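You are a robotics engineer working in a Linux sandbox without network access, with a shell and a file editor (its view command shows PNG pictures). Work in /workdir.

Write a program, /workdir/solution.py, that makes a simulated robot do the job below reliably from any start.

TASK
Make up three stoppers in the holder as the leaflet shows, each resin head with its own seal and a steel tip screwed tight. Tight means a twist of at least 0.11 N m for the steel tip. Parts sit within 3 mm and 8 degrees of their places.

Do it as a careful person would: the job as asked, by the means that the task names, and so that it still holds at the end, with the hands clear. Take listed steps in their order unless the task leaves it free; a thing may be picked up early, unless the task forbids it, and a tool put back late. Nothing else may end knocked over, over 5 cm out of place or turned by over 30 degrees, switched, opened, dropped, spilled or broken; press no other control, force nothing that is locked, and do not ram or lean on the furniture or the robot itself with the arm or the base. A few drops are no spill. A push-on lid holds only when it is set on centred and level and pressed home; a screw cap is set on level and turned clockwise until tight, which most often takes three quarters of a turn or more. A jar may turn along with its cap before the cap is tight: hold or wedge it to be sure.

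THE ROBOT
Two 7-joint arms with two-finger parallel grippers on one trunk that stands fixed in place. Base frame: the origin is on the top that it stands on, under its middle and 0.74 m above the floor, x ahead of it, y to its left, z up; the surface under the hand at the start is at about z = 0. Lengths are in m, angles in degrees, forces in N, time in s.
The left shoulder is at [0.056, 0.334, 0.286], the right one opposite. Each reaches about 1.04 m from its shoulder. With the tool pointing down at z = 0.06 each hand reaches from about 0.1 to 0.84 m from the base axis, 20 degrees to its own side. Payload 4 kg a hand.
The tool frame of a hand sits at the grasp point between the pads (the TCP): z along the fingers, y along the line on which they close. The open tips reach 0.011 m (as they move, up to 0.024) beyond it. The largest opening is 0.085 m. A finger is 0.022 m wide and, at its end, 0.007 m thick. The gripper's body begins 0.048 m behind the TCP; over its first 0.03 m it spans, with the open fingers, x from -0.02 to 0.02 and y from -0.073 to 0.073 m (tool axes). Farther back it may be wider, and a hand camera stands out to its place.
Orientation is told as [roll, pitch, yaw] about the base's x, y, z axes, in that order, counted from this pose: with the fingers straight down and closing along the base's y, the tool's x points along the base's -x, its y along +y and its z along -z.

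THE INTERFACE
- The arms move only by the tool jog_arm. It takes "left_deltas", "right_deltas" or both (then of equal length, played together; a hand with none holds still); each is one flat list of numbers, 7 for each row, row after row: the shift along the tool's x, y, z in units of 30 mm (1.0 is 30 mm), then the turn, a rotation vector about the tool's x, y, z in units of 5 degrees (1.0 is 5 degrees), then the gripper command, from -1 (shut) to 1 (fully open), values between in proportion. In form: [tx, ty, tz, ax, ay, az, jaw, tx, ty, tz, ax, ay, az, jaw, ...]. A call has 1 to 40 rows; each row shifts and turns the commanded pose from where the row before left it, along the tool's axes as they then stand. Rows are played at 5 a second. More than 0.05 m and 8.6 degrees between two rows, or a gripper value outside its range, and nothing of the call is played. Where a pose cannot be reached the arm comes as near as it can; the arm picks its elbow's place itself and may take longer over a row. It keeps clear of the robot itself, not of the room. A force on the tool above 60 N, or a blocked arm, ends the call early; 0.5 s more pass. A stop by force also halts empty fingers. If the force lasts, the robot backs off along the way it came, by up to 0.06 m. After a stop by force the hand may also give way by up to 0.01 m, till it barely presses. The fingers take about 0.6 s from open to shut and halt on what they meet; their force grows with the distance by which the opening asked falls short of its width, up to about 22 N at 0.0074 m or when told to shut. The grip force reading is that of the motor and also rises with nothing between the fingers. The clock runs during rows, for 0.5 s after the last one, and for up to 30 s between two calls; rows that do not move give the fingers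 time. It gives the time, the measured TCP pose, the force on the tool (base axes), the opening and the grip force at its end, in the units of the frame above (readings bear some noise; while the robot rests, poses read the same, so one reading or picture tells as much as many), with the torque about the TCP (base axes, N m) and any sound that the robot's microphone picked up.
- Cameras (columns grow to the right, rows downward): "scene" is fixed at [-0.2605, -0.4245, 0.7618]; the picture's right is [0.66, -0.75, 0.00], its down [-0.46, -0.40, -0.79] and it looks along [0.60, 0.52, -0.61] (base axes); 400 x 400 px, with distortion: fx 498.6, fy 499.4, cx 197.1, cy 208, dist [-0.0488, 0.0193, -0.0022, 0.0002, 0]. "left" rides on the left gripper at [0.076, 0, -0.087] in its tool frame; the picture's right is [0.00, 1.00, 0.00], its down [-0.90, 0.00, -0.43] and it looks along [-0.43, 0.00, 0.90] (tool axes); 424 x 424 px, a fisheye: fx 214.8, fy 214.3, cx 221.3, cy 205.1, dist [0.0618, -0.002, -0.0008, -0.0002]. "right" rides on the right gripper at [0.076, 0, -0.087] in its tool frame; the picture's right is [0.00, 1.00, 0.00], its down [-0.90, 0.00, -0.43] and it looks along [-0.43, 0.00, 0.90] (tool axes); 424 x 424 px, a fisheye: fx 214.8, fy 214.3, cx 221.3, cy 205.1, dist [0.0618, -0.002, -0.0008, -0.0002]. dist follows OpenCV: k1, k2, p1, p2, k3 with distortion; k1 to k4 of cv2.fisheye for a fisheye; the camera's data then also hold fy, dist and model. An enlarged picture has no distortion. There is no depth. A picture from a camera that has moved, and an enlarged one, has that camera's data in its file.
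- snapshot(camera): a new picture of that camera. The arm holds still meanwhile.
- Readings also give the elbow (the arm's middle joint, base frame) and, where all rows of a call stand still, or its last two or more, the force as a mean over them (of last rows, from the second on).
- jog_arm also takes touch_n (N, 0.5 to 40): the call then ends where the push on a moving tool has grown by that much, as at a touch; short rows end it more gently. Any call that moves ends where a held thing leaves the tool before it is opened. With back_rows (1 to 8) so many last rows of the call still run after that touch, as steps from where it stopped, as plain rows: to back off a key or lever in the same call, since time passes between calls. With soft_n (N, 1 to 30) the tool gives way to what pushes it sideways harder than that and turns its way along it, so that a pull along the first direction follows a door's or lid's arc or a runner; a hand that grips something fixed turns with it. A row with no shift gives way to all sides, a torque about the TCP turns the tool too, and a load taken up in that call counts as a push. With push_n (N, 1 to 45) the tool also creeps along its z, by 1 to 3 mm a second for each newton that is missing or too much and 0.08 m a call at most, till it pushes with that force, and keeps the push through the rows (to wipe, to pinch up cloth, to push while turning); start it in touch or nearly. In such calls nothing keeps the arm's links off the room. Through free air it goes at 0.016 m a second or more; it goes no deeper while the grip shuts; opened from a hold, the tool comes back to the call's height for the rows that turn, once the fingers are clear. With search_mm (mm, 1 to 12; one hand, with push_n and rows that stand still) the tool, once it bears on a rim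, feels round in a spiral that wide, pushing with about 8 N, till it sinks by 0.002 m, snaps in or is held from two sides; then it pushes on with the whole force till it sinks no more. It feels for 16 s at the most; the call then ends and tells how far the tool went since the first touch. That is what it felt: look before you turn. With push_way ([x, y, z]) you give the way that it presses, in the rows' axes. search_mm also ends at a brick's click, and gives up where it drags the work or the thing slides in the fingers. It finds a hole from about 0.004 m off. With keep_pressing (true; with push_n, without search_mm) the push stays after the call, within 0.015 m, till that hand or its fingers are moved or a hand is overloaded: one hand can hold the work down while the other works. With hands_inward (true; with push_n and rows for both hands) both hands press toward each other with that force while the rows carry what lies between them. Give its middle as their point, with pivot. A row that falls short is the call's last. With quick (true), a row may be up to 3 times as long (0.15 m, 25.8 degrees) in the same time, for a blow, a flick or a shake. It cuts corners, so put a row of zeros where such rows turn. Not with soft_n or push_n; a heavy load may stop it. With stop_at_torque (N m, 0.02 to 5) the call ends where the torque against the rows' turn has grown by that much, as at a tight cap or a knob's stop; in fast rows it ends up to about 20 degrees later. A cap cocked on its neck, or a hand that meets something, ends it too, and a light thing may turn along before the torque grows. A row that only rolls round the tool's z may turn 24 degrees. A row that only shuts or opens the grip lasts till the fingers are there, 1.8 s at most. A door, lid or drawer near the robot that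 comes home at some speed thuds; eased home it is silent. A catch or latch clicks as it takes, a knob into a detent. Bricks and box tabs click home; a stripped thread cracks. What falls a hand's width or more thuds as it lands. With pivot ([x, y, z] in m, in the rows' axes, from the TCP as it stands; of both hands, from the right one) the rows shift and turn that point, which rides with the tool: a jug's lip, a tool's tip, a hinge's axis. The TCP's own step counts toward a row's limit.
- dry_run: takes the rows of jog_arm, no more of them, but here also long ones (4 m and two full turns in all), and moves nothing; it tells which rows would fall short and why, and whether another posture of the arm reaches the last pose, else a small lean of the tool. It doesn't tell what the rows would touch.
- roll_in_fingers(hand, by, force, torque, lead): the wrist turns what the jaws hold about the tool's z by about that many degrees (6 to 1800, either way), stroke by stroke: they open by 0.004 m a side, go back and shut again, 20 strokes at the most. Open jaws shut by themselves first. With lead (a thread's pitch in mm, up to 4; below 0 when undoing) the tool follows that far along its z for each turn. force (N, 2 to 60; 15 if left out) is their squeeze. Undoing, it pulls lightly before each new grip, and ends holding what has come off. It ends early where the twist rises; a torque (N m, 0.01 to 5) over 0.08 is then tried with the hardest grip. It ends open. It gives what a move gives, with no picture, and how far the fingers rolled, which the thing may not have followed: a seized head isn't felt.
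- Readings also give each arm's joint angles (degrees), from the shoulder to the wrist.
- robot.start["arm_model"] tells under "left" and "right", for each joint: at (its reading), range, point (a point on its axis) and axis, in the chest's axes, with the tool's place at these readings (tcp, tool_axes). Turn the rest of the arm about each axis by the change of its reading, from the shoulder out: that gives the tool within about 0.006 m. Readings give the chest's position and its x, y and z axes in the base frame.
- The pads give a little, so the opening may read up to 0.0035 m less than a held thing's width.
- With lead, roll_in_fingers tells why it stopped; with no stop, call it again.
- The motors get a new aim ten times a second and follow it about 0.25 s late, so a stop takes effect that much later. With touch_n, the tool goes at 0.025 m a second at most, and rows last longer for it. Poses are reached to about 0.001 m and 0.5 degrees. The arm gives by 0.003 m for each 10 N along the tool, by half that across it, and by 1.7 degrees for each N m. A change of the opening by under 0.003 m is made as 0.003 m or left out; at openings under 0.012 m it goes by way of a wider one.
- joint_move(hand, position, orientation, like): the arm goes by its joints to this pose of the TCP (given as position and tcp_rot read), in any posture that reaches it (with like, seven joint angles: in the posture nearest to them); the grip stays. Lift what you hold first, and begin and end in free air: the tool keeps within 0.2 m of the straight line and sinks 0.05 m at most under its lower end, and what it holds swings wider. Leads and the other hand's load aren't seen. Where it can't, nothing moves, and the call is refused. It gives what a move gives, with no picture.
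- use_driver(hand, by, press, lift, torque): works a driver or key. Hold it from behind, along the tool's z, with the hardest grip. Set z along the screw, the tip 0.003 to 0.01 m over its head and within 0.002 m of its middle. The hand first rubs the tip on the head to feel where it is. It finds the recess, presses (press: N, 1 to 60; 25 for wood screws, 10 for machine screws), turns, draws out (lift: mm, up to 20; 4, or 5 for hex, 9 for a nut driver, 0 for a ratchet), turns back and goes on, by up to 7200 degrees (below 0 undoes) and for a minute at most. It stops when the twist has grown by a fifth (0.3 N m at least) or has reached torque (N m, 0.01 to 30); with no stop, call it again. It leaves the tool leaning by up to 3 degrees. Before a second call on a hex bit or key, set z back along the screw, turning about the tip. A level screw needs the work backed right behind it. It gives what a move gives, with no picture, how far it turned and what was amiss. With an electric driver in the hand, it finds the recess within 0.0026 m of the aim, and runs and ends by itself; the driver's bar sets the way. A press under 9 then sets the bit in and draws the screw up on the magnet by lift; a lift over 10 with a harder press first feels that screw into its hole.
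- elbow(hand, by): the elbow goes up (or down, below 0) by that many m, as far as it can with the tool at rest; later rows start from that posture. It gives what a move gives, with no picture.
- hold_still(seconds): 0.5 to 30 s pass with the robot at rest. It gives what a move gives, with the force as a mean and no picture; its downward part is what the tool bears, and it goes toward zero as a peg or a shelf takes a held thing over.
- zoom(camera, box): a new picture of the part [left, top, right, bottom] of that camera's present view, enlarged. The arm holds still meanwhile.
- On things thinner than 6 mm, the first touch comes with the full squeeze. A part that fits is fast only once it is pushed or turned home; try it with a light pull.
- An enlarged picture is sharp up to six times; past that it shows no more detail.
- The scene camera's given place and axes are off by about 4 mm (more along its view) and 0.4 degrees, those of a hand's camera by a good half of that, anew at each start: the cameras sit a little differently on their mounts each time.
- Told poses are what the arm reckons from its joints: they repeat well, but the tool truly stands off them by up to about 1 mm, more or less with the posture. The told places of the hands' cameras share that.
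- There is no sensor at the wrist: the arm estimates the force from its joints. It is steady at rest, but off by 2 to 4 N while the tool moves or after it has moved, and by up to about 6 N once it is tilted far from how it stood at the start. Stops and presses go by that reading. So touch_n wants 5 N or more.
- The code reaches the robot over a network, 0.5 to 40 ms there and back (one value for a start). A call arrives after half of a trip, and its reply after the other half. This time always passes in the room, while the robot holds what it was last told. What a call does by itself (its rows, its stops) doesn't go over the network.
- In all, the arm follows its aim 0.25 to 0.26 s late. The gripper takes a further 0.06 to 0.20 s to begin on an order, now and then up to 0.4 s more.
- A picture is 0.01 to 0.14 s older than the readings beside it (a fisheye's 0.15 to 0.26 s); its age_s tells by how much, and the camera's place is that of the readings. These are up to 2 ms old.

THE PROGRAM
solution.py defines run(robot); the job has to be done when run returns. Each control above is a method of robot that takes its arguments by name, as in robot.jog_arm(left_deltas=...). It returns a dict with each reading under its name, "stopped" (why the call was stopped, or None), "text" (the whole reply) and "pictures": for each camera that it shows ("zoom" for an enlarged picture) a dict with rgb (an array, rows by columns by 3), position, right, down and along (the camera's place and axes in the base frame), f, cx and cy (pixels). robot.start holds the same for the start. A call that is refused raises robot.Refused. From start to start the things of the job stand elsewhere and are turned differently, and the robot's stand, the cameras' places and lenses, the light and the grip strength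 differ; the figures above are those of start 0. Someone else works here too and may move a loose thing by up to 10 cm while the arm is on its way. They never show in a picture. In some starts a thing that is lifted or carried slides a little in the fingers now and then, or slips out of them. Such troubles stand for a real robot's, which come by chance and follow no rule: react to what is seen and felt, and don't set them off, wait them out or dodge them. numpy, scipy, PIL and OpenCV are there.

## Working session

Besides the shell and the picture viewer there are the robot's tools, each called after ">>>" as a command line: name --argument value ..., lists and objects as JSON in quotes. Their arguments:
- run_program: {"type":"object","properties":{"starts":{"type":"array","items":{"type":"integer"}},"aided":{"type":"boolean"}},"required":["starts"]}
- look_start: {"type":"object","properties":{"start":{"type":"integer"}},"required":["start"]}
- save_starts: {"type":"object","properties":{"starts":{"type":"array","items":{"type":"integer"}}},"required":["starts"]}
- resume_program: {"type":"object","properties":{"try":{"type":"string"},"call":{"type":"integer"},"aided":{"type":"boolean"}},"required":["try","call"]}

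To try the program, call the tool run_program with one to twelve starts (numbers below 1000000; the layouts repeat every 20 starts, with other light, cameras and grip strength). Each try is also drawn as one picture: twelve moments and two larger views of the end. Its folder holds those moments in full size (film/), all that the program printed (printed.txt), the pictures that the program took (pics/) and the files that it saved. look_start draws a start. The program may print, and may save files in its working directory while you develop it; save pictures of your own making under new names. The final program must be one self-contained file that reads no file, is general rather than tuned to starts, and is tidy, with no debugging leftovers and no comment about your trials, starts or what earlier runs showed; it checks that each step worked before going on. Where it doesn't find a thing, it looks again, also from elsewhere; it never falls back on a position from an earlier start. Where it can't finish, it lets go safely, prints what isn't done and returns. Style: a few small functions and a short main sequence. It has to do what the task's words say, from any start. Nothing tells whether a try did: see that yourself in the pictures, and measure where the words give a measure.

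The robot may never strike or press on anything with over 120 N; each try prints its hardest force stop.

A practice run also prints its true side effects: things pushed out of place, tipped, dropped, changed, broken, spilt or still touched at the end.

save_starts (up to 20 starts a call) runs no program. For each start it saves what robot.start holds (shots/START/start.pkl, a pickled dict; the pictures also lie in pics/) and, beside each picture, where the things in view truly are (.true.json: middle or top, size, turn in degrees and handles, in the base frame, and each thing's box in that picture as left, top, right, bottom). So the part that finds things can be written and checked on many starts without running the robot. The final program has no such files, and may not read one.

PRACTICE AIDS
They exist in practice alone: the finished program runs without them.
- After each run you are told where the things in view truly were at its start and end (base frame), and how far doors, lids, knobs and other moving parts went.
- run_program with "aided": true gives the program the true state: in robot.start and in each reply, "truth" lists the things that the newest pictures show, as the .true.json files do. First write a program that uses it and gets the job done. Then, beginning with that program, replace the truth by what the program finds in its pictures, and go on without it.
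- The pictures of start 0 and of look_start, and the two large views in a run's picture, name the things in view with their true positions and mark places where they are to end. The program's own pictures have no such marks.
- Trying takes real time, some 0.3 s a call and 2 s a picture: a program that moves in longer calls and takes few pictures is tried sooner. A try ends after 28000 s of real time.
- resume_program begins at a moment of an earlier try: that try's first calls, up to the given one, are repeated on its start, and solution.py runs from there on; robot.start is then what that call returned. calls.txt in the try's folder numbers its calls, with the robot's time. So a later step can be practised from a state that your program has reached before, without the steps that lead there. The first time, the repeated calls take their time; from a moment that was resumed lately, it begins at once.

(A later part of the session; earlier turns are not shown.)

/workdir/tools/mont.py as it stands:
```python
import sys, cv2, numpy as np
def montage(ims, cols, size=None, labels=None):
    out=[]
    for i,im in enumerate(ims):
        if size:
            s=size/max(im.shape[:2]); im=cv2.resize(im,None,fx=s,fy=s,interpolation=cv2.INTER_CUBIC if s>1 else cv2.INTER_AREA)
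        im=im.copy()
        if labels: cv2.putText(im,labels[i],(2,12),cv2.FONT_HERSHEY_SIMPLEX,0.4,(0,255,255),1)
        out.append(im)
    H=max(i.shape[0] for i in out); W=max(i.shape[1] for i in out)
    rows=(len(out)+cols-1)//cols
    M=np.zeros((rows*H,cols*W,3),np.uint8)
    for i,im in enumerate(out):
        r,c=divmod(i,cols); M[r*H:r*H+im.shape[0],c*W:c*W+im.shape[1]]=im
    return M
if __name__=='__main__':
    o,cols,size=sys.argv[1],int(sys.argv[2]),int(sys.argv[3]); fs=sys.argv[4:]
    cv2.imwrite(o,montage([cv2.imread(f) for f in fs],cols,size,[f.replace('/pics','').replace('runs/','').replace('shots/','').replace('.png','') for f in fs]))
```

View /workdir/tmp/m.png

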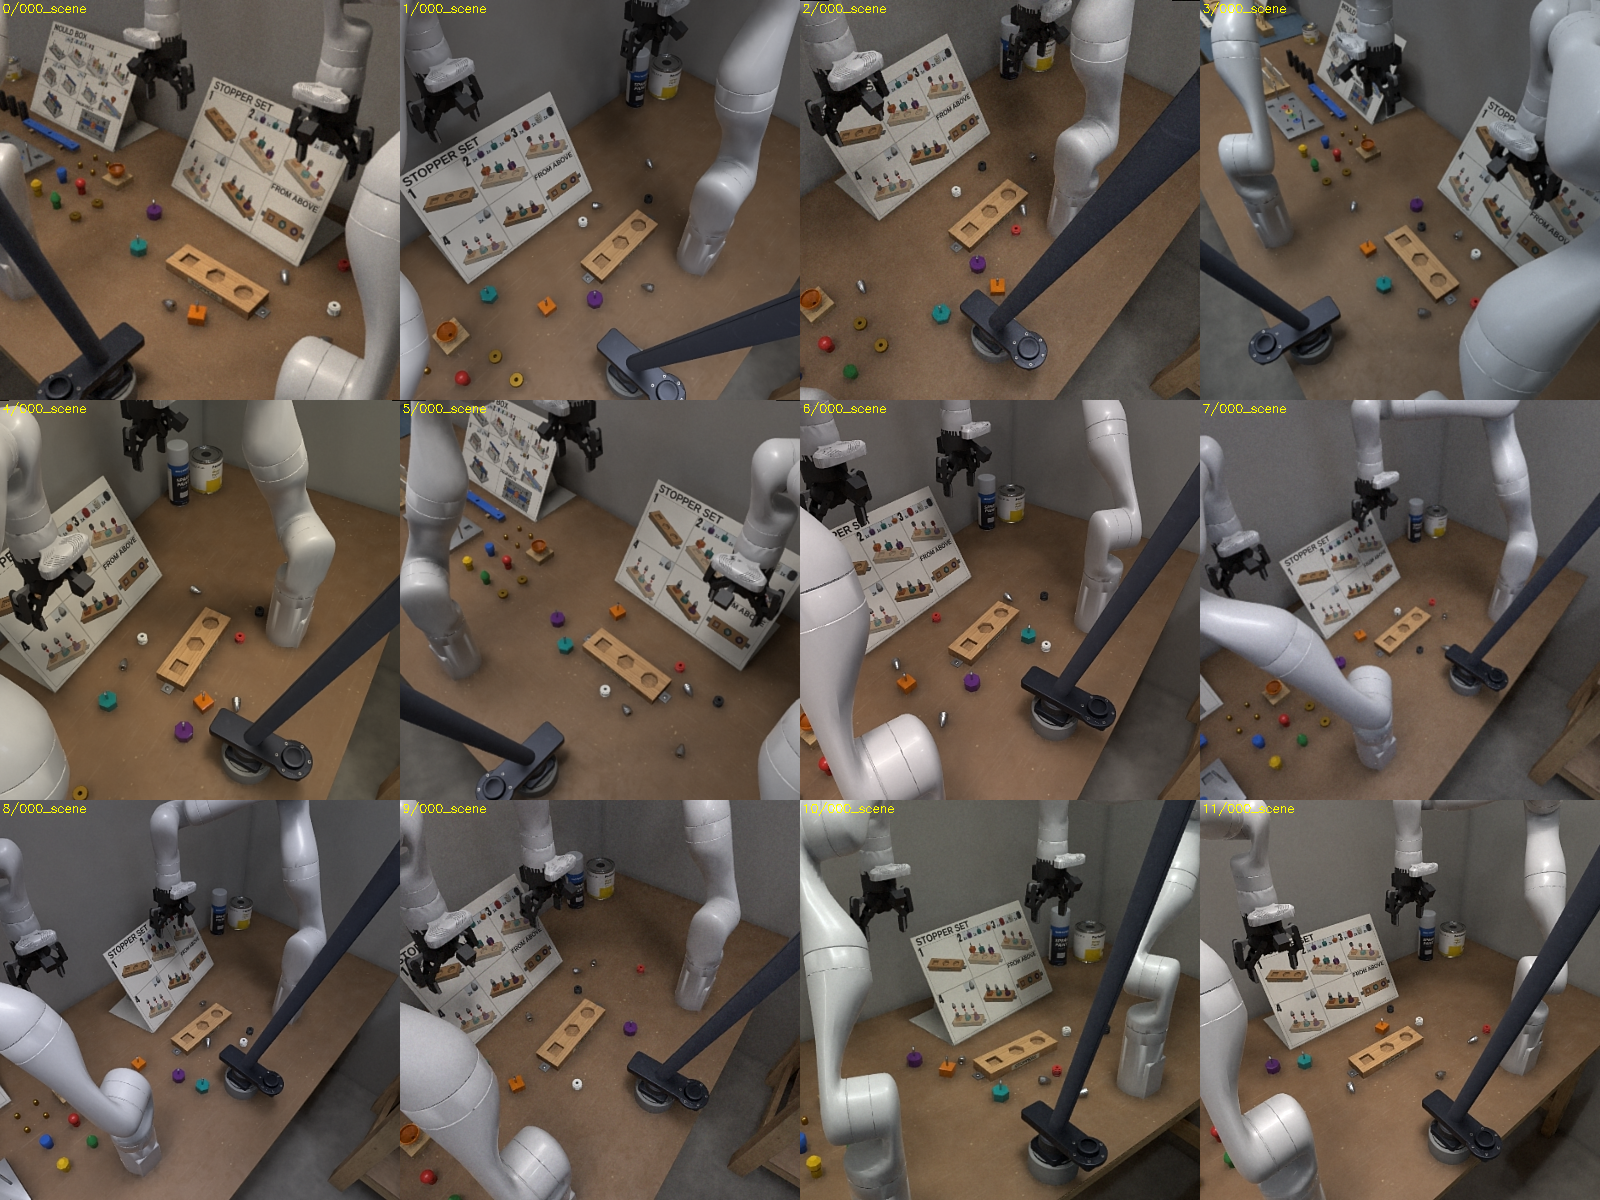

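```bash
cd /workdir; cat > solution.py <<'EOF'
import numpy as np
from scipy.spatial.transform import Rotation as Rot
R0=np.diag([-1.,1,-1])
def pose(r,h):
    return np.array(r[h+'_position']), Rot.from_euler('xyz',r[h+'_tcp_rot'],degrees=True).as_matrix()@R0
def run(robot):
    s=robot.start
    L=[t for t in s['truth'] if t['name']=='leaflet'][0]
    c=np.array(L['centre']); yaw=np.radians(L['yaw']+90)
    h='right' if c[1]<0.05 else 'left'
    p,R=pose(s,h)
    tgt=c+np.array([-0.22*np.cos(yaw),-0.22*np.sin(yaw),0.17])
    tgt[1]=c[1]-0.07
    o='left' if h=='right' else 'right'
    po,Ro=pose(s,o)
    d=Ro.T@(np.array([0.35,0.35 if o=='left' else -0.35,0.35])-po)
    robot.jog_arm(**{o+'_deltas':(list(d/20/0.03)+[0,0,0,1])*20})
    Rt=Rot.from_euler('y',-15,degrees=True).as_matrix()@R0
    r=robot.joint_move(hand=h,position=list(tgt),orientation=[0,-15,0])
    r=robot.zoom(camera=h,box=[110,90,330,290])
    p=r['pictures']['zoom']
    for cam in ['scene']:
        P=s['pictures'][cam]
        q=c+np.array([0.03*np.cos(yaw),0,0.04])+0.135*np.array([np.sin(yaw),-np.cos(yaw),0])-P['position']
        u=P['cx']+P['f']*(q@P['right'])/(q@P['along']); v=P['cy']+P['f']*(q@P['down'])/(q@P['along'])
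        u=min(max(u,45),355); v=min(max(v,45),355)
        robot.zoom(camera=cam,box=[int(u-45),int(v-45),int(u+45),int(v+45)])
EOF
```

```text
(no output)
```

>>> run_program --starts '[1,2,5,9]' --aided true

```text
start 1: the program ran to its end; ended at 20 s after 4 calls; force stops 0; side effects: none; picture: runs/003_start1/film.png
truly, at the start (base frame, m): square resin head middle [0.235, 0.017, 0.028], turned 83.0 degrees; ribbed seal middle [0.26, -0.393, 0.011], turned -134.0 degrees; six-sided resin head middle [0.357, 0.091, 0.028], turned 38.0 degrees; ribbed seal middle [0.341, -0.212, 0.011], turned -171.0 degrees; eight-sided resin head middle [0.166, -0.071, 0.028], turned -168.0 degrees; ribbed seal middle [0.102, -0.396, 0.011], turned -100.0 degrees; steel tip middle [0.35, -0.28, 0.009], turned -130.0 degrees; steel tip middle [0.097, -0.182, 0.009], turned 68.0 degrees; steel tip middle [0.34, -0.501, 0.009], turned -152.0 degrees; leaflet middle [0.507, -0.107, 0.133], turned -93.0 degrees; lid middle [0.565, -0.705, 0.173], turned -115.0 degrees; spray can middle [0.565, -0.705, 0.089], turned -115.0 degrees; pouring funnel middle [0.34, 0.21, 0.027], turned 90.0 degrees
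truly, at the end (base frame, m): square resin head middle [0.235, 0.017, 0.028], turned 83.0 degrees; ribbed seal middle [0.26, -0.393, 0.011], turned -134.0 degrees; six-sided resin head middle [0.357, 0.091, 0.028], turned 38.0 degrees; ribbed seal middle [0.341, -0.212, 0.011], turned -171.0 degrees; eight-sided resin head middle [0.166, -0.071, 0.028], turned -168.0 degrees; ribbed seal middle [0.102, -0.396, 0.011], turned -100.0 degrees; steel tip middle [0.35, -0.28, 0.009], turned -130.0 degrees; steel tip middle [0.097, -0.182, 0.009], turned 68.0 degrees; steel tip middle [0.34, -0.501, 0.009], turned -152.0 degrees; leaflet middle [0.507, -0.107, 0.133], turned -93.0 degrees; locating dome middle [0.375, 0.345, 0.009], turned 90.0 degrees; locating dome middle [0.32, 0.345, 0.009], turned 90.0 degrees; drum stopper pattern middle [0.245, 0.325, 0.02], turned -90.0 degrees; locating dome middle [0.375, 0.29, 0.009], turned 90.0 degrees; locating dome middle [0.32, 0.29, 0.009], turned 90.0 degrees; pouring funnel middle [0.34, 0.21, 0.027], turned 90.0 degrees

start 2: the program ran to its end; ended at 8 s after 4 calls; force stops 0; side effects: none; picture: runs/003_start2/film.png
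truly, at the start (base frame, m): square resin head middle [0.072, -0.088, 0.028], turned 134.0 degrees; ribbed seal middle [0.345, -0.332, 0.011], turned -35.0 degrees; six-sided resin head middle [0.12, 0.04, 0.028], turned 116.0 degrees; ribbed seal middle [0.335, -0.221, 0.011], turned 122.0 degrees; eight-sided resin head middle [0.144, -0.1, 0.028], turned -120.0 degrees; ribbed seal middle [0.14, -0.232, 0.011], turned 65.0 degrees; steel tip middle [0.268, -0.458, 0.009], turned -32.0 degrees; steel tip middle [0.299, 0.115, 0.009], turned -145.0 degrees; steel tip middle [0.163, -0.291, 0.009], turned -165.0 degrees; lid middle [0.565, -0.705, 0.173], turned -115.0 degrees; spray can middle [0.565, -0.705, 0.089], turned -115.0 degrees; leaflet middle [0.515, -0.238, 0.133], turned -90.0 degrees; pouring funnel middle [0.34, 0.21, 0.027], turned 90.0 degrees; gloss paint tin middle [0.535, -0.825, 0.059], turned -80.0 degrees; funnel block middle [0.34, 0.21, 0.01], turned -90.0 degrees; thumb nut middle [0.235, 0.17, 0.008], turned 90.0 degrees
truly, at the end (base frame, m): square resin head middle [0.072, -0.088, 0.028], turned 134.0 degrees; ribbed seal middle [0.345, -0.332, 0.011], turned -35.0 degrees; six-sided resin head middle [0.12, 0.04, 0.028], turned 116.0 degrees; ribbed seal middle [0.335, -0.221, 0.011], turned 122.0 degrees; eight-sided resin head middle [0.144, -0.1, 0.028], turned -120.0 degrees; ribbed seal middle [0.14, -0.232, 0.011], turned 65.0 degrees; steel tip middle [0.268, -0.458, 0.009], turned -32.0 degrees; steel tip middle [0.299, 0.115, 0.009], turned -145.0 degrees; steel tip middle [0.163, -0.291, 0.009], turned -165.0 degrees; leaflet middle [0.515, -0.238, 0.133], turned -90.0 degrees; locating dome middle [0.375, 0.345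, 0.009], turned 90.0 degrees; locating dome middle [0.32, 0.345, 0.009], turned 90.0 degrees; drum stopper pattern middle [0.245, 0.325, 0.02], turned -90.0 degrees; locating dome middle [0.375, 0.29, 0.009], turned 90.0 degrees; locating dome middle [0.32, 0.29, 0.009], turned 90.0 degrees; pouring funnel middle [0.34, 0.21, 0.027], turned 90.0 degrees

start 5: the program ran to its end; ended at 8 s after 4 calls; force stops 0; side effects: none; picture: runs/003_start5/film.png
truly, at the start (base frame, m): square resin head middle [0.427, 0.142, 0.028], turned 74.0 degrees; ribbed seal middle [0.389, -0.195, 0.011], turned -51.0 degrees; six-sided resin head middle [0.26, 0.17, 0.028], turned 120.0 degrees; ribbed seal middle [0.235, 0.015, 0.011], turned 157.0 degrees; eight-sided resin head middle [0.304, 0.243, 0.028], turned -154.0 degrees; ribbed seal middle [0.403, -0.077, 0.011], turned 66.0 degrees; steel tip middle [0.367, -0.129, 0.009], turned -116.0 degrees; steel tip middle [0.234, -0.049, 0.009], turned 141.0 degrees; steel tip middle [0.242, -0.196, 0.009], turned 72.0 degrees; leaflet middle [0.602, 0.015, 0.133], turned -92.0 degrees; pouring funnel middle [0.44, 0.46, 0.027], turned 90.0 degrees; funnel block middle [0.44, 0.46, 0.01], turned -90.0 degrees; thumb nut middle [0.335, 0.42, 0.008], turned 90.0 degrees; ball stopper pattern middle [0.345, 0.495, 0.022], turned -90.0 degrees; locating dome middle [0.475, 0.54, 0.009], turned 90.0 degrees; locating dome middle [0.42, 0.54, 0.009], turned 90.0 degrees
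truly, at the end (base frame, m): square resin head middle [0.427, 0.142, 0.028], turned 74.0 degrees; ribbed seal middle [0.389, -0.195, 0.011], turned -51.0 degrees; six-sided resin head middle [0.26, 0.17, 0.028], turned 120.0 degrees; ribbed seal middle [0.235, 0.015, 0.011], turned 157.0 degrees; eight-sided resin head middle [0.304, 0.243, 0.028], turned -154.0 degrees; ribbed seal middle [0.403, -0.077, 0.011], turned 66.0 degrees; steel tip middle [0.367, -0.129, 0.009], turned -116.0 degrees; steel tip middle [0.234, -0.049, 0.009], turned 141.0 degrees; steel tip middle [0.242, -0.196, 0.009], turned 72.0 degrees; leaflet middle [0.602, 0.015, 0.133], turned -92.0 degrees; thumb nut middle [0.335, 0.42, 0.008], turned 90.0 degrees; pouring funnel middle [0.44, 0.46, 0.027], turned 90.0 degrees; ball stopper pattern middle [0.345, 0.495, 0.022], turned -90.0 degrees; thumb nut middle [0.265, 0.42, 0.008], turned 90.0 degrees; pointed stopper pattern middle [0.265, 0.495, 0.025], turned -90.0 degrees; funnel block middle [0.44, 0.46, 0.01], turned -90.0 degrees

start 9: the program ran to its end; ended at 8 s after 4 calls; force stops 0; side effects: none; picture: runs/003_start9/film.png
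truly, at the start (base frame, m): square resin head middle [0.29, 0.176, 0.028], turned 62.0 degrees; ribbed seal middle [0.351, -0.159, 0.011], turned 70.0 degrees; six-sided resin head middle [0.401, 0.191, 0.028], turned -178.0 degrees; ribbed seal middle [0.168, 0.091, 0.011], turned 132.0 degrees; eight-sided resin head middle [0.147, -0.126, 0.028], turned -87.0 degrees; ribbed seal middle [0.238, -0.341, 0.011], turned 159.0 degrees; steel tip middle [0.409, -0.002, 0.009], turned -32.0 degrees; steel tip middle [0.379, -0.286, 0.009], turned -18.0 degrees; steel tip middle [0.398, -0.223, 0.009], turned 175.0 degrees; leaflet middle [0.564, -0.025, 0.133], turned -90.0 degrees; pouring funnel middle [0.39, 0.41, 0.027], turned 90.0 degrees; funnel block middle [0.39, 0.41, 0.01], turned -90.0 degrees; thumb nut middle [0.285, 0.37, 0.008], turned 90.0 degrees; lid middle [0.615, -0.505, 0.173], turned -115.0 degrees; thumb nut middle [0.215, 0.37, 0.008], turned 90.0 degrees; ball stopper pattern middle [0.295, 0.445, 0.022], turned -90.0 degrees
truly, at the end (base frame, m): square resin head middle [0.29, 0.176, 0.028], turned 62.0 degrees; ribbed seal middle [0.351, -0.159, 0.011], turned 70.0 degrees; six-sided resin head middle [0.401, 0.191, 0.028], turned -178.0 degrees; ribbed seal middle [0.168, 0.091, 0.011], turned 132.0 degrees; eight-sided resin head middle [0.147, -0.126, 0.028], turned -87.0 degrees; ribbed seal middle [0.238, -0.341, 0.011], turned 159.0 degrees; steel tip middle [0.409, -0.002, 0.009], turned -32.0 degrees; steel tip middle [0.379, -0.286, 0.009], turned -18.0 degrees; steel tip middle [0.398, -0.223, 0.009], turned 175.0 degrees; leaflet middle [0.564, -0.025, 0.133], turned -90.0 degrees; pouring funnel middle [0.39, 0.41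, 0.027], turned 90.0 degrees; ball stopper pattern middle [0.295, 0.445, 0.022], turned -90.0 degrees; funnel block middle [0.39, 0.41, 0.01], turned -90.0 degrees; thumb nut middle [0.285, 0.37, 0.008], turned 90.0 degrees; thumb nut middle [0.215, 0.37, 0.008], turned 90.0 degrees; pointed stopper pattern middle [0.215, 0.445, 0.025], turned -90.0 degrees
```

```bash
cd /workdir; ls runs/003_start1/pics; cat runs/003_start1/calls.txt; python3 tools/mont.py tmp/m.png 4 400 runs/003_start*/pics/*zoom.png
```

```text
000_left.json
000_left.png
000_right.json
000_right.png
000_scene.json
000_scene.png
005_zoom.json
005_zoom.png
006_zoom.json
006_zoom.png
1 6.2 s jog_arm
2 19.9 s joint_move
3 19.9 s zoom
4 20.0 s zoom
```

View /workdir/tmp/m.png

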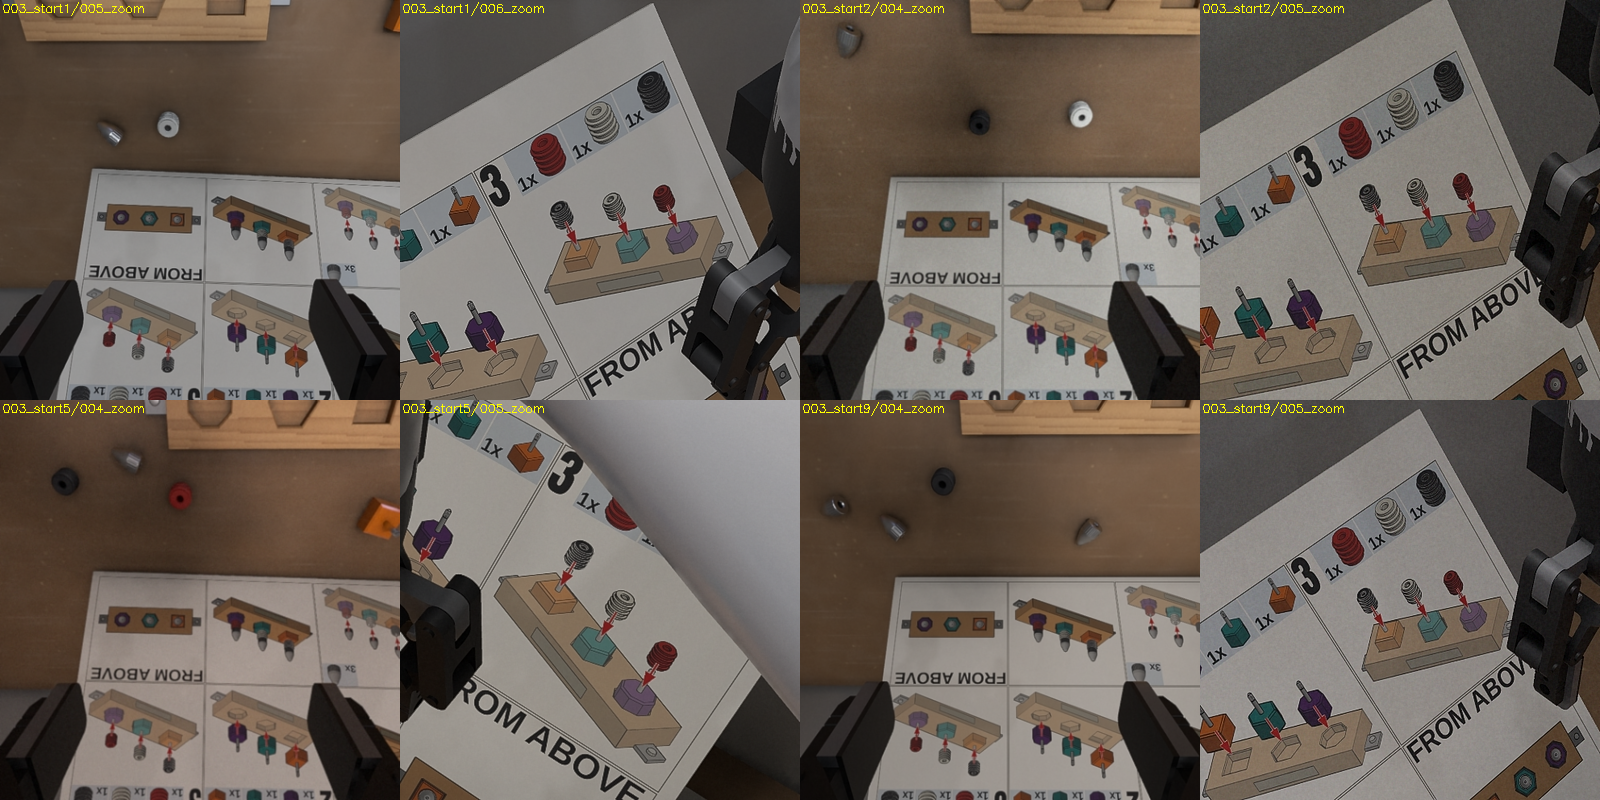

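```bash
cd /workdir; cat > tools/base.py <<'EOF'
import numpy as np, pickle
from scipy.spatial.transform import Rotation as Rot
R0=np.diag([-1.,1,-1])
def ori(yaw,tilt=0.):
    return Rot.from_euler('z',yaw,degrees=True).as_matrix()@Rot.from_euler('y',tilt,degrees=True).as_matrix()@R0
class B:
    def __init__(s,robot):
        s.robot=robot; s.r=dict(robot.start); s.jaw={h:(1. if s.r[h+'_gripper_width']>0.08 else -1.) for h in('left','right')}
    def pose(s,h):
        return np.array(s.r[h+'_position']), Rot.from_euler('xyz',s.r[h+'_tcp_rot'],degrees=True).as_matrix()@R0
    def rows(s,h,way,step=0.03,ang=7):
        p,R=s.pose(h); out=[]
        for q,Q in way:
            q=np.array(q,float); Q=R if Q is None else Q
            w=Rot.from_matrix(R.T@Q).as_rotvec()
            n=int(max(1,np.ceil(np.linalg.norm(q-p)/step),np.ceil(np.degrees(np.linalg.norm(w))/ang)))
            d=(q-p)/n; dR=Rot.from_rotvec(w/n).as_matrix()
            for i in range(n):
                out.append([*(R.T@d/0.03),*(np.degrees(w/n)/5),s.jaw[h]]); R=R@dR
            p=q
        return out
    def call(s,name,show=False,**k):
        r=getattr(s.robot,name)(**k)
        if 'left_position' in r: s.r.update(r)
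        if show:
            hs=[h for h in('left','right') if h+'_deltas' in k or k.get('hand')==h]
            print(name,{a:b for a,b in k.items() if 'deltas' not in a},'|',' | '.join(l for l in r['text'].split('\n') if not l.startswith(('chest',)) and not any(l.startswith(o+'_') for o in('left','right') if o not in hs)))
        return r
    def move(s,h,q,Q=None,step=0.03,ang=7,show=False,**k):
        rows=s.rows(h,[(q,Q)],step,ang)
        for i in range(0,len(rows),40):
            r=s.call('jog_arm',show,**{h+'_deltas':[float(x) for w in rows[i:i+40] for x in w]},**k)
        return r
    def still(s,h,n=2,show=False,**k):
        return s.call('jog_arm',show,**{h+'_deltas':[0,0,0,0,0,0,s.jaw[h]]*n},**k)
    def grip(s,h,w,show=False):
        s.jaw[h]=float(np.clip(w/0.085*2-1,-1,1)); return s.still(h,1,show)
    def dry(s,h,way):
        rows=s.rows(h,way,1,90)
        r=s.robot.dry_run(**{h+'_deltas':[float(x) for w in rows for x in w]})
        print('DRY',{k:v for k,v in r.items() if k not in('truth',)}); return r
    def truth(s,name,near=None):
        T=[t for t in s.r['truth'] if name in t['name']]
        if near is not None: T.sort(key=lambda t:np.linalg.norm(np.array(t['centre'][:2])-near[:2]))
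        return T[0]
EOF
cat > tmp/e.py <<'EOF'
def run(robot):
    b=B(robot); h='right'
    b.move('left',[0.3,0.5,0.35],show=True)
    b.dry(h,[([0.3,-0.1,0.2],ori(0))])
    b.dry(h,[([0.3,-0.1,0.2],ori(0)),([0.15,-0.3,0.2],ori(0)),([0.15,-0.3,0.03],ori(0))])
    b.dry(h,[([0.3,-0.1,0.2],ori(0)),([0.07,-0.09,0.2],ori(0)),([0.07,-0.09,0.03],ori(0))])
    b.dry(h,[([0.3,-0.1,0.2],ori(0)),([0.3,-0.1,0.2],ori(90)),([0.3,-0.1,0.2],ori(180))])
    b.dry(h,[([0.3,-0.1,0.2],ori(0)),([0.3,-0.1,0.2],ori(-90)),([0.3,-0.1,0.2],ori(-180))])
    r=b.move(h,[0.32,0.03,0.15],ori(0),show=True)
    print(list(r['pictures']))
    b.call('snapshot',camera=h)['pictures'][h]['rgb']
    r=b.call('zoom',True,camera=h,box=[120,105,320,305]); print({k:v for k,v in r['pictures']['zoom'].items() if k!='rgb'})
    r=b.move(h,[0.32,0.03,0.08],ori(0,25),show=True)
    b.call('snapshot',camera=h)['pictures'][h]['rgb']
    r=b.call('zoom',True,camera=h,box=[120,105,320,305]); print({k:v for k,v in r['pictures']['zoom'].items() if k!='rgb'})
    b.move(h,[0.3,-0.12,0.1],ori(0),show=True)
    for w in (0.085,0.04,0.02,0):
        b.grip(h,w,True)
        b.call('snapshot',camera=h)['pictures'][h]['rgb']
        b.move(h,[0.3,-0.14,0.035],ori(0))
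        b.move(h,[0.3,-0.14,0.0],ori(0),step=0.002,show=True,touch_n=6)
        b.move(h,[0.3,-0.14,0.05],ori(0),show=True)
EOF
cat tools/base.py tmp/e.py > solution.py
```

```text
(no output)
```

>>> run_program --starts '[0]' --aided true

```text
start 0: the program ran to its end; ended at 26 s after 33 calls; force stops 0; side effects: none; picture: runs/004_start0/film.png
truly, at the start (base frame, m): square resin head middle [0.222, -0.009, 0.028], turned 30.0 degrees; ribbed seal middle [0.257, -0.366, 0.011], turned -1.0 degrees; six-sided resin head middle [0.284, 0.217, 0.028], turned 38.0 degrees; ribbed seal middle [0.412, -0.201, 0.011], turned 92.0 degrees; eight-sided resin head middle [0.399, 0.282, 0.028], turned -58.0 degrees; ribbed seal middle [0.535, -0.158, 0.011], turned -112.0 degrees; steel tip middle [0.423, -0.08, 0.009], turned -143.0 degrees; steel tip middle [0.211, 0.058, 0.009], turned 143.0 degrees; steel tip middle [0.335, -0.228, 0.009], turned -74.0 degrees; leaflet middle [0.591, 0.118, 0.133], turned -96.0 degrees; pouring funnel middle [0.44, 0.46, 0.027], turned 90.0 degrees; funnel block middle [0.44, 0.46, 0.01], turned -90.0 degrees; thumb nut middle [0.335, 0.42, 0.008], turned 90.0 degrees; ball stopper pattern middle [0.345, 0.495, 0.022], turned -90.0 degrees; thumb nut middle [0.265, 0.42, 0.008], turned 90.0 degrees; locating dome middle [0.475, 0.54, 0.009], turned 90.0 degrees
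truly, at the end (base frame, m): square resin head middle [0.222, -0.009, 0.028], turned 30.0 degrees; ribbed seal middle [0.257, -0.366, 0.011], turned -1.0 degrees; six-sided resin head middle [0.284, 0.217, 0.028], turned 38.0 degrees; ribbed seal middle [0.412, -0.201, 0.011], turned 92.0 degrees; eight-sided resin head middle [0.399, 0.282, 0.028], turned -58.0 degrees; ribbed seal middle [0.535, -0.158, 0.011], turned -112.0 degrees; steel tip middle [0.423, -0.08, 0.009], turned -143.0 degrees; steel tip middle [0.211, 0.058, 0.009], turned 143.0 degrees; steel tip middle [0.335, -0.228, 0.009], turned -74.0 degrees; pointed stopper pattern middle [0.265, 0.495, 0.025], turned -90.0 degrees; ball stopper pattern middle [0.345, 0.495, 0.022], turned -90.0 degrees; faceted stopper pattern middle [0.265, 0.575, 0.023], turned -90.0 degrees; drum stopper pattern middle [0.345, 0.575, 0.02], turned -90.0 degrees; pouring funnel middle [0.44, 0.46, 0.027], turned 90.0 degrees; thumb nut middle [0.335, 0.42, 0.008], turned 90.0 degrees; thumb nut middle [0.265, 0.42, 0.008], turned 90.0 degrees
1, 0.6469] | right joints allow a turn about the tool's z of: [360.0, -110.0]
jog_arm {'touch_n': 6} | time_s: 20.7 | right_position: [0.3, -0.1404, 0.0235] | right_tcp_rot: [-0.1, 0.1, 0.2] | right_force: [-0.7, -0.1, -0.3] | right_wrist_torque: [-0.03, -0.02, -0.25] | right_gripper_width: 0.0195 | right_grip_force: 0.2 | right_joint angles: [24.2, 35.0, -18.6, 132.2, 36.9, 17.8, 105.0] | right_elbow: [0.2809, -0.237, 0.6309] | right joints allow a turn about the tool's z of: [360.0, -110.0] | stopped in row 9 (right hand): the force on the tool changed by as much as was asked; the commanded pose now lies on the row's line, as far along as the tool got
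jog_arm {} | time_s: 21.4 | right_position: [0.3, -0.14, 0.0506] | right_tcp_rot: [-0.1, 0.0, 0.3] | right_force: [-0.7, 0.3, -0.3] | right_wrist_torque: [-0.02, -0.07, -0.3] | right_gripper_width: 0.0195 | right_grip_force: 0.0 | right_joint angles: [19.6, 31.3, -24.8, 131.1, 33.1, 23.6, 108.2] | right_elbow: [0.2661, -0.2629, 0.647] | right joints allow a turn about the tool's z of: [360.0, -110.0]
jog_arm {} | time_s: 22.5 | right_position: [0.3003, -0.1403, 0.0508] | right_tcp_rot: [-0.1, 0.0, 0.2] | right_force: [-0.5, 0.1, -0.6] | right_mean force: [-0.52, 0.12, -0.63] | right_wrist_torque: [-0.02, 0.02, -0.29] | right_gripper_width: 0.0 | right_grip_force: 17.6 | right_joint angles: [19.4, 31.3, -24.8, 131.1, 33.1, 23.7, 108.4] | right_elbow: [0.266, -0.264, 0.6468] | right joints allow a turn about the tool's z of: [360.0, -110.0]
jog_arm {'touch_n': 6} | time_s: 25.2 | right_position: [0.3003, -0.1393, 0.0233] | right_tcp_rot: [-0.1, 0.1, -0.3] | right_force: [-0.3, 0.1, -0.2] | right_wrist_torque: [-0.04, 0.06, -0.2] | right_gripper_width: 0.0 | right_grip_force: 18.2 | right_joint angles: [24.3, 35.1, -18.8, 132.1, 37.4, 17.9, 103.8] | right_elbow: [0.282, -0.2361, 0.631] | right joints allow a turn about the tool's z of: [360.0, -110.0] | stopped in row 8 (right hand): the force on the tool changed by as much as was asked; the commanded pose now lies on the row's line, as far along as the tool got
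jog_arm {} | time_s: 25.9 | right_position: [0.2993, -0.1398, 0.0501] | right_tcp_rot: [0.2, -0.4, 0.3] | right_force: [-0.1, 0.1, -1.3] | right_wrist_torque: [-0.04, 0.1, -0.36] | right_gripper_width: 0.0 | right_grip_force: 17.8 | right_joint angles: [19.7, 31.1, -24.7, 131.7, 34.2, 22.7, 107.1] | right_elbow: [0.2638, -0.263, 0.648] | right joints allow a turn about the tool's z of: [360.0, -110.0]
```

```bash
cd /workdir; D=runs/004_start0; grep DRY $D/printed.txt | cut -c1-900; grep zoom -A1 $D/printed.txt | cut -c1-400; grep -E "^jog" $D/printed.txt | sed -E 's/right_//g; s/\| (wrist_torque|elbow)[^|]*//g' | cut -c1-330 | head -14; ls $D/pics | tr '\n' ' '; python3 tools/mont.py tmp/m.png 4 400 $(ls $D/pics/*.png | grep -v 000_)
```

```text
DRY {'stopped': None, 'text': 'every row is in reach', 'every row is in reach': '', 'pictures': {}}
DRY {'stopped': None, 'text': "right hand would fall short: row 2, 3 (row 2: the arm would meet the robot's body; short by 0.04 m and 0.0 degrees; no clear posture reaches the last pose from here; it does with the tool turned by [-21.0, 21.0, 0.0] degrees about the base axes)", 'right hand would fall short': "row 2, 3 (row 2: the arm would meet the robot's body; short by 0.04 m and 0.0 degrees; no clear posture reaches the last pose from here; it does with the tool turned by [-21.0, 21.0, 0.0] degrees about the base axes)", 'pictures': {}}
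DRY {'stopped': None, 'text': 'every row is in reach', 'every row is in reach': '', 'pictures': {}}
DRY {'stopped': None, 'text': 'right hand would fall short: row 3 (row 3: joint 6, 7 at its end (1 is at the shoulder); short by 0.001 m and 56.0 degrees; another posture of the arm reaches the last pose)', 'right hand would fall short': 'row 3 (row 3: joint 6, 7 at its end (1 is at the shoulder); short by 0.001 m and 56.0 degrees; another posture of the arm reaches the last pose)', 'pictures': {}}
DRY {'stopped': None, 'text': 'every row is in reach', 'every row is in reach': '', 'pictures': {}}
zoom {'camera': 'right', 'box': [120, 105, 320, 305]} | 1.86 times; it has an f, cx and cy of its own
{'position': array([0.2445, 0.0299, 0.2372]), 'right': array([ 5.e-04,  1.e+00, -3.e-04]), 'down': array([ 9.033e-01, -4.000e-04,  4.291e-01]), 'along': array([ 4.291e-01, -5.000e-04, -9.033e-01]), 'f': 398.9, 'cx': 214.9, 'cy': 212.0, 'age_s': 0.185}
--
zoom {'camera': 'right', 'box': [120, 105, 320, 305]} | 1.86 times; it has an f, cx and cy of its own
{'position': array([0.2891, 0.0298, 0.1912]), 'right': array([-0.0037,  1.    ,  0.0051]), 'down': array([0.9999, 0.0037, 0.0111]), 'along': array([ 0.0111,  0.0051, -0.9999]), 'f': 398.9, 'cx': 214.9, 'cy': 212.0, 'age_s': 0.168}
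jog_arm {} | time_s: 2.5 | left_position: [0.2995, 0.4996, 0.3508] | left_tcp_rot: [-0.2, -0.3, 0.1] | left_force: [1.0, 2.7, 0.2] | left_wrist_torque: [-0.34, 0.26, -0.1] | left_gripper_width: 0.0853 | left_grip_force: 0.0 | left_joint angles: [-99.2, 40.7, -115.6, 99.5, 36.5, 98.5, 163.3] | left_elbow: [0.002, 0.5942, 0.6081] 
jog_arm {} | time_s: 4.8 | position: [0.3195, 0.0297, 0.15] | tcp_rot: [-0.1, 0.1, -0.1] | force: [0.5, 0.3, -0.8] | gripper_width: 0.0853 | grip_force: 0.0 | joint angles: [32.8, 32.3, -31.6, 99.7, 20.3, 53.9, 107.3] | right joints allow a turn about the tool's z of: [360.0, -110.0]
jog_arm {} | time_s: 6.1 | position: [0.3204, 0.0302, 0.0803] | tcp_rot: [0.2, 24.8, 0.3] | force: [0.3, 0.4, -0.1] | gripper_width: 0.0853 | grip_force: 0.2 | joint angles: [21.9, 52.5, -37.1, 86.5, 10.5, 64.7, 123.4] | right joints allow a turn about the tool's z of: [360.0, -90.0]
jog_arm {} | time_s: 7.8 | position: [0.3001, -0.1201, 0.1001] | tcp_rot: [0.0, 0.0, -0.3] | force: [0.0, -0.3, -1.1] | gripper_width: 0.0853 | grip_force: 0.0 | joint angles: [17.1, 25.1, -30.9, 126.1, 22.8, 34.2, 115.0] | right joints allow a turn about the tool's z of: [360.0, -110.0]
jog_arm {} | time_s: 8.6 | position: [0.2999, -0.1196, 0.1] | tcp_rot: [-0.2, 0.1, -0.2] | force: [0.2, -0.1, -1.3] | mean force: [0.2, -0.09, -1.32] | gripper_width: 0.0853 | grip_force: 0.0 | joint angles: [17.3, 25.2, -30.8, 125.9, 22.8, 34.5, 114.9] | right joints allow a turn about the tool's z of: [360.0, -110.0]
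jog_arm {'touch_n': 6} | time_s: 11.2 | position: [0.2998, -0.1401, 0.0287] | tcp_rot: [0.1, 0.0, -0.2] | force: [-0.9, -0.1, -0.6] | gripper_width: 0.0853 | grip_force: 0.1 | joint angles: [24.1, 34.0, -18.6, 132.2, 34.8, 18.2, 106.6] | right joints allow a turn about the tool's z of: [360.0, -110.0] | stopped in row 5 (right h
jog_arm {} | time_s: 11.9 | position: [0.3004, -0.1398, 0.0507] | tcp_rot: [0.1, -0.2, 0.4] | force: [0.5, 0.5, -1.1] | gripper_width: 0.0853 | grip_force: 0.1 | joint angles: [20.3, 30.9, -23.7, 131.4, 32.0, 22.9, 109.6] | right joints allow a turn about the tool's z of: [360.0, -110.0]
jog_arm {} | time_s: 13.0 | position: [0.3003, -0.1398, 0.0504] | tcp_rot: [0.1, -0.1, 0.3] | force: [0.1, 0.2, -0.9] | mean force: [0.11, 0.16, -0.92] | gripper_width: 0.0395 | grip_force: 0.2 | joint angles: [20.2, 31.0, -23.7, 131.3, 32.0, 22.9, 109.6] | right joints allow a turn about the tool's z of: [360.0, -110.0]
jog_arm {'touch_n': 6} | time_s: 16.1 | position: [0.2998, -0.1399, 0.0221] | tcp_rot: [0.0, 0.0, -0.1] | force: [-0.7, 0.2, 0.4] | gripper_width: 0.0395 | grip_force: 0.1 | joint angles: [25.1, 35.1, -17.4, 132.4, 36.4, 16.9, 105.2] | right joints allow a turn about the tool's z of: [360.0, -110.0] | stopped in row 9 (right han
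jog_arm {} | time_s: 16.8 | position: [0.3002, -0.1399, 0.0495] | tcp_rot: [0.1, -0.1, -0.1] | force: [-0.2, -0.8, -1.4] | gripper_width: 0.0395 | grip_force: 0.0 | joint angles: [20.1, 31.2, -23.8, 131.4, 32.7, 22.8, 108.5] | right joints allow a turn about the tool's z of: [360.0, -110.0]
jog_arm {} | time_s: 17.7 | position: [0.3002, -0.1399, 0.0495] | tcp_rot: [0.1, -0.1, -0.1] | force: [-0.2, -0.8, -1.2] | mean force: [-0.2, -0.79, -1.19] | gripper_width: 0.0195 | grip_force: 0.0 | joint angles: [20.1, 31.2, -23.8, 131.4, 32.7, 22.8, 108.4] | right joints allow a turn about the tool's z of: [360.0, -110.0]
jog_arm {'touch_n': 6} | time_s: 20.7 | position: [0.3, -0.1404, 0.0235] | tcp_rot: [-0.1, 0.1, 0.2] | force: [-0.7, -0.1, -0.3] | gripper_width: 0.0195 | grip_force: 0.2 | joint angles: [24.2, 35.0, -18.6, 132.2, 36.9, 17.8, 105.0] | right joints allow a turn about the tool's z of: [360.0, -110.0] | stopped in row 9 (right hand
jog_arm {} | time_s: 21.4 | position: [0.3, -0.14, 0.0506] | tcp_rot: [-0.1, 0.0, 0.3] | force: [-0.7, 0.3, -0.3] | gripper_width: 0.0195 | grip_force: 0.0 | joint angles: [19.6, 31.3, -24.8, 131.1, 33.1, 23.6, 108.2] | right joints allow a turn about the tool's z of: [360.0, -110.0]
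jog_arm {} | time_s: 22.5 | position: [0.3003, -0.1403, 0.0508] | tcp_rot: [-0.1, 0.0, 0.2] | force: [-0.5, 0.1, -0.6] | mean force: [-0.52, 0.12, -0.63] | gripper_width: 0.0 | grip_force: 17.6 | joint angles: [19.4, 31.3, -24.8, 131.1, 33.1, 23.7, 108.4] | right joints allow a turn about the tool's z of: [360.0, -110.0]
000_left.json 000_left.png 000_right.json 000_right.png 000_scene.json 000_scene.png 008_right.json 008_right.png 009_zoom.json 009_zoom.png 012_right.json 012_right.png 013_zoom.json 013_zoom.png 016_right.json 016_right.png 022_right.json 022_right.png 028_right.json 028_right.png 034_right.json 034_right.png 
```

View /workdir/tmp/m.png

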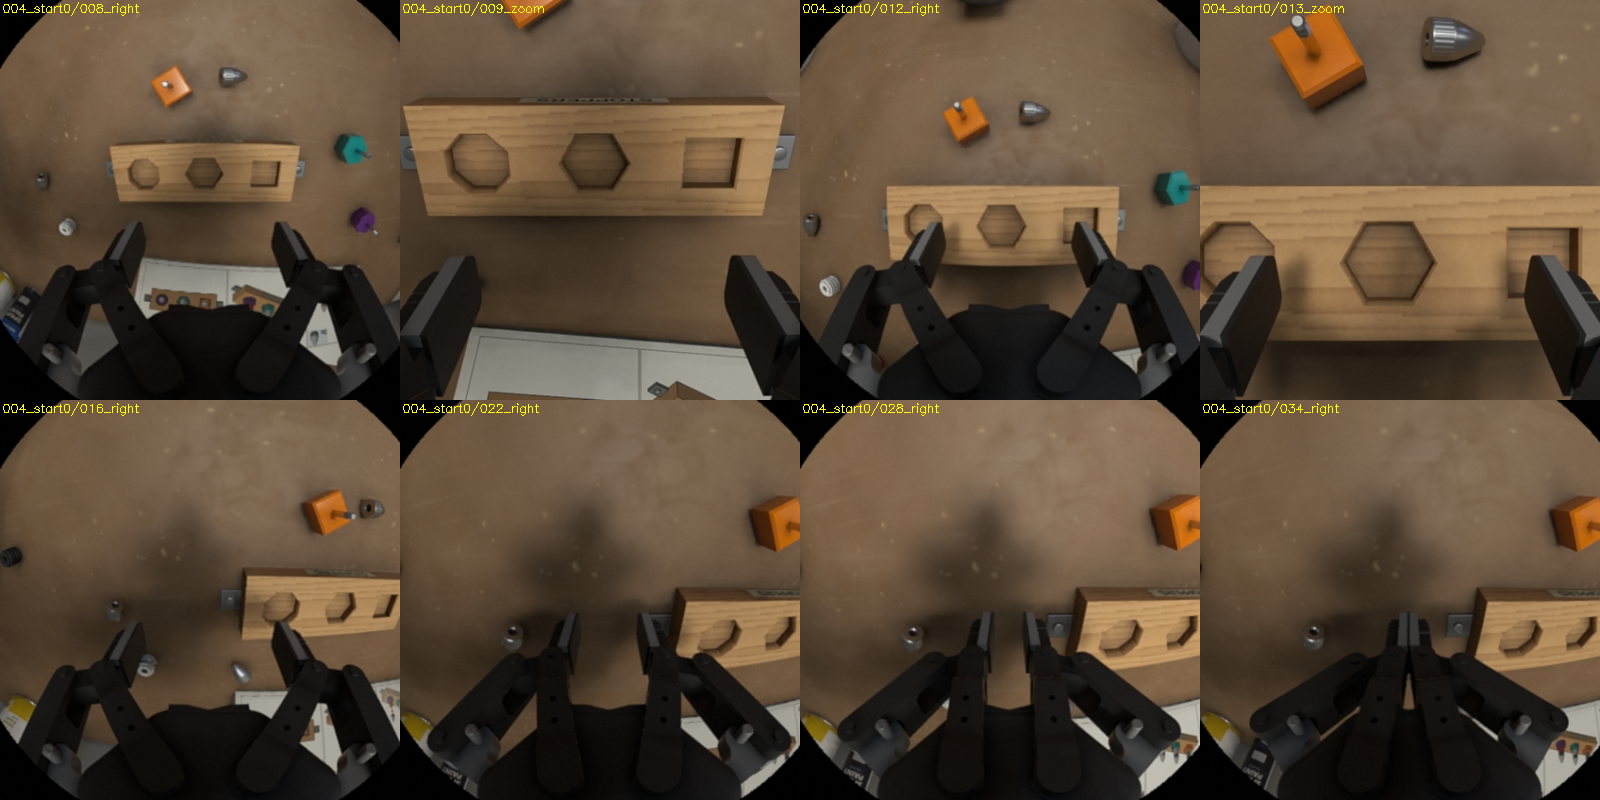

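```bash
cd /workdir; cat >> tools/base.py <<'EOF'
    def look(s,h,pt,half):
        p,R=s.pose(h); c=p+R@np.array([0.076,0,-0.087]); d=R.T@(np.array(pt)-c)
        q=np.array([d[1],d@[-0.903,0,-0.43],d@[-0.43,0,0.903]]); th=np.arctan2(np.hypot(q[0],q[1]),q[2]); rr=214.8*th*(1+0.0618*th*th)
        u,v=np.array([221.3,205.1])+rr*q[:2]/np.hypot(q[0],q[1]); m=max(half/np.linalg.norm(q)*214.8,20)
        r=s.robot.zoom(camera=h,box=[int(max(u-m,0)),int(max(v-m,0)),int(min(u+m,424)),int(min(v+m,424))]); r['pictures']['zoom']['rgb']; return r
EOF
cat > tmp/e.py <<'EOF'
def run(robot):
    b=B(robot); h='right'
    b.move('left',[0.3,0.5,0.35])
    def view(pt,yaw,tilt,dist,half):
        R=ori(yaw,tilt); a=R@np.array([-0.43,0,0.903]); p=np.array(pt)-a*dist-R@np.array([0.076,0,-0.087])
        b.move(h,p,R); b.still(h,1); b.look(h,pt,half)
    b.move(h,[0.3,-0.1,0.2],ori(0))
    for pt,half in (([0.222,-0.009,0.025],0.04),([0.211,0.058,0.009],0.03),([0.284,0.217,0.025],0.04),([0.399,0.282,0.025],0.04)):
        view(pt,0,25,0.2,half)
    b.move(h,[0.3,0.1,0.2],ori(0))
    view([0.284,0.217,0.025],0,-30,0.22,0.04)
    view([0.399,0.282,0.025],0,-30,0.22,0.04)
    b.move(h,[0.3,0.0,0.2],ori(0))
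    view([0.423,-0.08,0.009],0,25,0.2,0.03)
    view([0.412,-0.201,0.011],0,25,0.2,0.03)
    view([0.423,-0.08,0.009],0,-30,0.22,0.03)
    view([0.412,-0.201,0.011],0,-30,0.22,0.03)
    view([0.535,-0.158,0.011],0,-30,0.22,0.03)
    view([0.335,-0.228,0.009],0,25,0.2,0.03)
    for y in (-0.04,0.03,0.1):
        view([0.32,y,0.02],0,25,0.2,0.04)
    view([0.32,0.03,0.02],0,-20,0.22,0.04)
EOF
cat tools/base.py tmp/e.py > solution.py
```

```text
(no output)
```

>>> run_program --starts '[0]'

```text
start 0: the program ran to its end; ended at 52 s after 52 calls; force stops 0; side effects: none; picture: runs/005_start0/film.png
truly, at the start (base frame, m): square resin head middle [0.222, -0.009, 0.028], turned 30.0 degrees; ribbed seal middle [0.257, -0.366, 0.011], turned -1.0 degrees; six-sided resin head middle [0.284, 0.217, 0.028], turned 38.0 degrees; ribbed seal middle [0.412, -0.201, 0.011], turned 92.0 degrees; eight-sided resin head middle [0.399, 0.282, 0.028], turned -58.0 degrees; ribbed seal middle [0.535, -0.158, 0.011], turned -112.0 degrees; steel tip middle [0.423, -0.08, 0.009], turned -143.0 degrees; steel tip middle [0.211, 0.058, 0.009], turned 143.0 degrees; steel tip middle [0.335, -0.228, 0.009], turned -74.0 degrees; leaflet middle [0.591, 0.118, 0.133], turned -96.0 degrees; pouring funnel middle [0.44, 0.46, 0.027], turned 90.0 degrees; funnel block middle [0.44, 0.46, 0.01], turned -90.0 degrees; thumb nut middle [0.335, 0.42, 0.008], turned 90.0 degrees; ball stopper pattern middle [0.345, 0.495, 0.022], turned -90.0 degrees; thumb nut middle [0.265, 0.42, 0.008], turned 90.0 degrees; locating dome middle [0.475, 0.54, 0.009], turned 90.0 degrees
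truly, at the end (base frame, m): square resin head middle [0.222, -0.009, 0.028], turned 30.0 degrees; ribbed seal middle [0.257, -0.366, 0.011], turned -1.0 degrees; six-sided resin head middle [0.284, 0.217, 0.028], turned 38.0 degrees; ribbed seal middle [0.412, -0.201, 0.011], turned 92.0 degrees; eight-sided resin head middle [0.399, 0.282, 0.028], turned -58.0 degrees; ribbed seal middle [0.535, -0.158, 0.011], turned -112.0 degrees; steel tip middle [0.423, -0.08, 0.009], turned -143.0 degrees; steel tip middle [0.211, 0.058, 0.009], turned 143.0 degrees; steel tip middle [0.335, -0.228, 0.009], turned -74.0 degrees; pointed stopper pattern middle [0.265, 0.495, 0.025], turned -90.0 degrees; ball stopper pattern middle [0.345, 0.495, 0.022], turned -90.0 degrees; leaflet middle [0.591, 0.118, 0.133], turned -96.0 degrees; faceted stopper pattern middle [0.265, 0.575, 0.023], turned -90.0 degrees; drum stopper pattern middle [0.345, 0.575, 0.02], turned -90.0 degrees; pouring funnel middle [0.44, 0.46, 0.027], turned 90.0 degrees; thumb nut middle [0.335, 0.42, 0.008], turned 90.0 degrees
```

```bash
cd /workdir; D=runs/005_start0; python3 tools/mont.py tmp/m.png 4 380 $(ls $D/pics/*zoom.png); python3 - <<'EOF'
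import json,glob,numpy as np
for f in sorted(glob.glob('runs/005_start0/pics/*zoom.json')):
    d=json.load(open(f)); print(f[-13:-5],d['position'],np.round(d['along'],2),d['f'],d['cx'],d['cy'])
EOF
```

```text
006_zoom [0.2224, -0.0092, 0.2247] [ 0.01  0.   -1.  ] 1033.0 215.9 217.1
009_zoom [0.2106, 0.0577, 0.2082] [ 0.01  0.   -1.  ] 1377.3 217.4 215.8
013_zoom [0.282, 0.2172, 0.2252] [ 0.01 -0.   -1.  ] 1033.0 210.6 212.4
016_zoom [0.339, 0.248, 0.2246] [ 0.01  0.   -1.  ] 992.6 31.5 -92.9
021_zoom [0.1029, 0.2172, 0.1497] [ 0.82  0.   -0.57] 1143.8 216.1 212.1
024_zoom [0.2195, 0.2813, 0.1501] [ 0.82  0.   -0.57] 1128.0 213.4 215.0
029_zoom [0.4215, -0.0807, 0.2084] [ 0.01 -0.   -1.  ] 1379.9 203.8 209.0
032_zoom [0.4116, -0.2002, 0.2117] [ 0.01 -0.   -1.  ] 1403.6 213.8 219.1
036_zoom [0.2428, -0.0796, 0.1349] [ 0.82 -0.   -0.57] 1525.9 217.5 216.2
040_zoom [0.2367, -0.1522, 0.1359] [ 0.82  0.   -0.57] 1485.9 557.4 234.5
043_zoom [0.3547, -0.1584, 0.1358] [ 0.82  0.   -0.57] 1529.1 217.5 212.6
047_zoom [0.3337, -0.2283, 0.2088] [ 0.01  0.01 -1.  ] 1401.0 227.1 219.5
050_zoom [0.319, -0.0395, 0.2187] [ 0. -0. -1.] 1020.1 213.3 209.7
053_zoom [0.319, 0.03, 0.2199] [ 0.01 -0.   -1.  ] 1033.0 213.3 212.4
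057_zoom [0.3192, 0.1, 0.2202] [ 0.01 -0.   -1.  ] 1033.0 213.3 217.1
060_zoom [0.1644, 0.0298, 0.1754] [ 0.71  0.   -0.71] 1142.1 219.0 212.5
```

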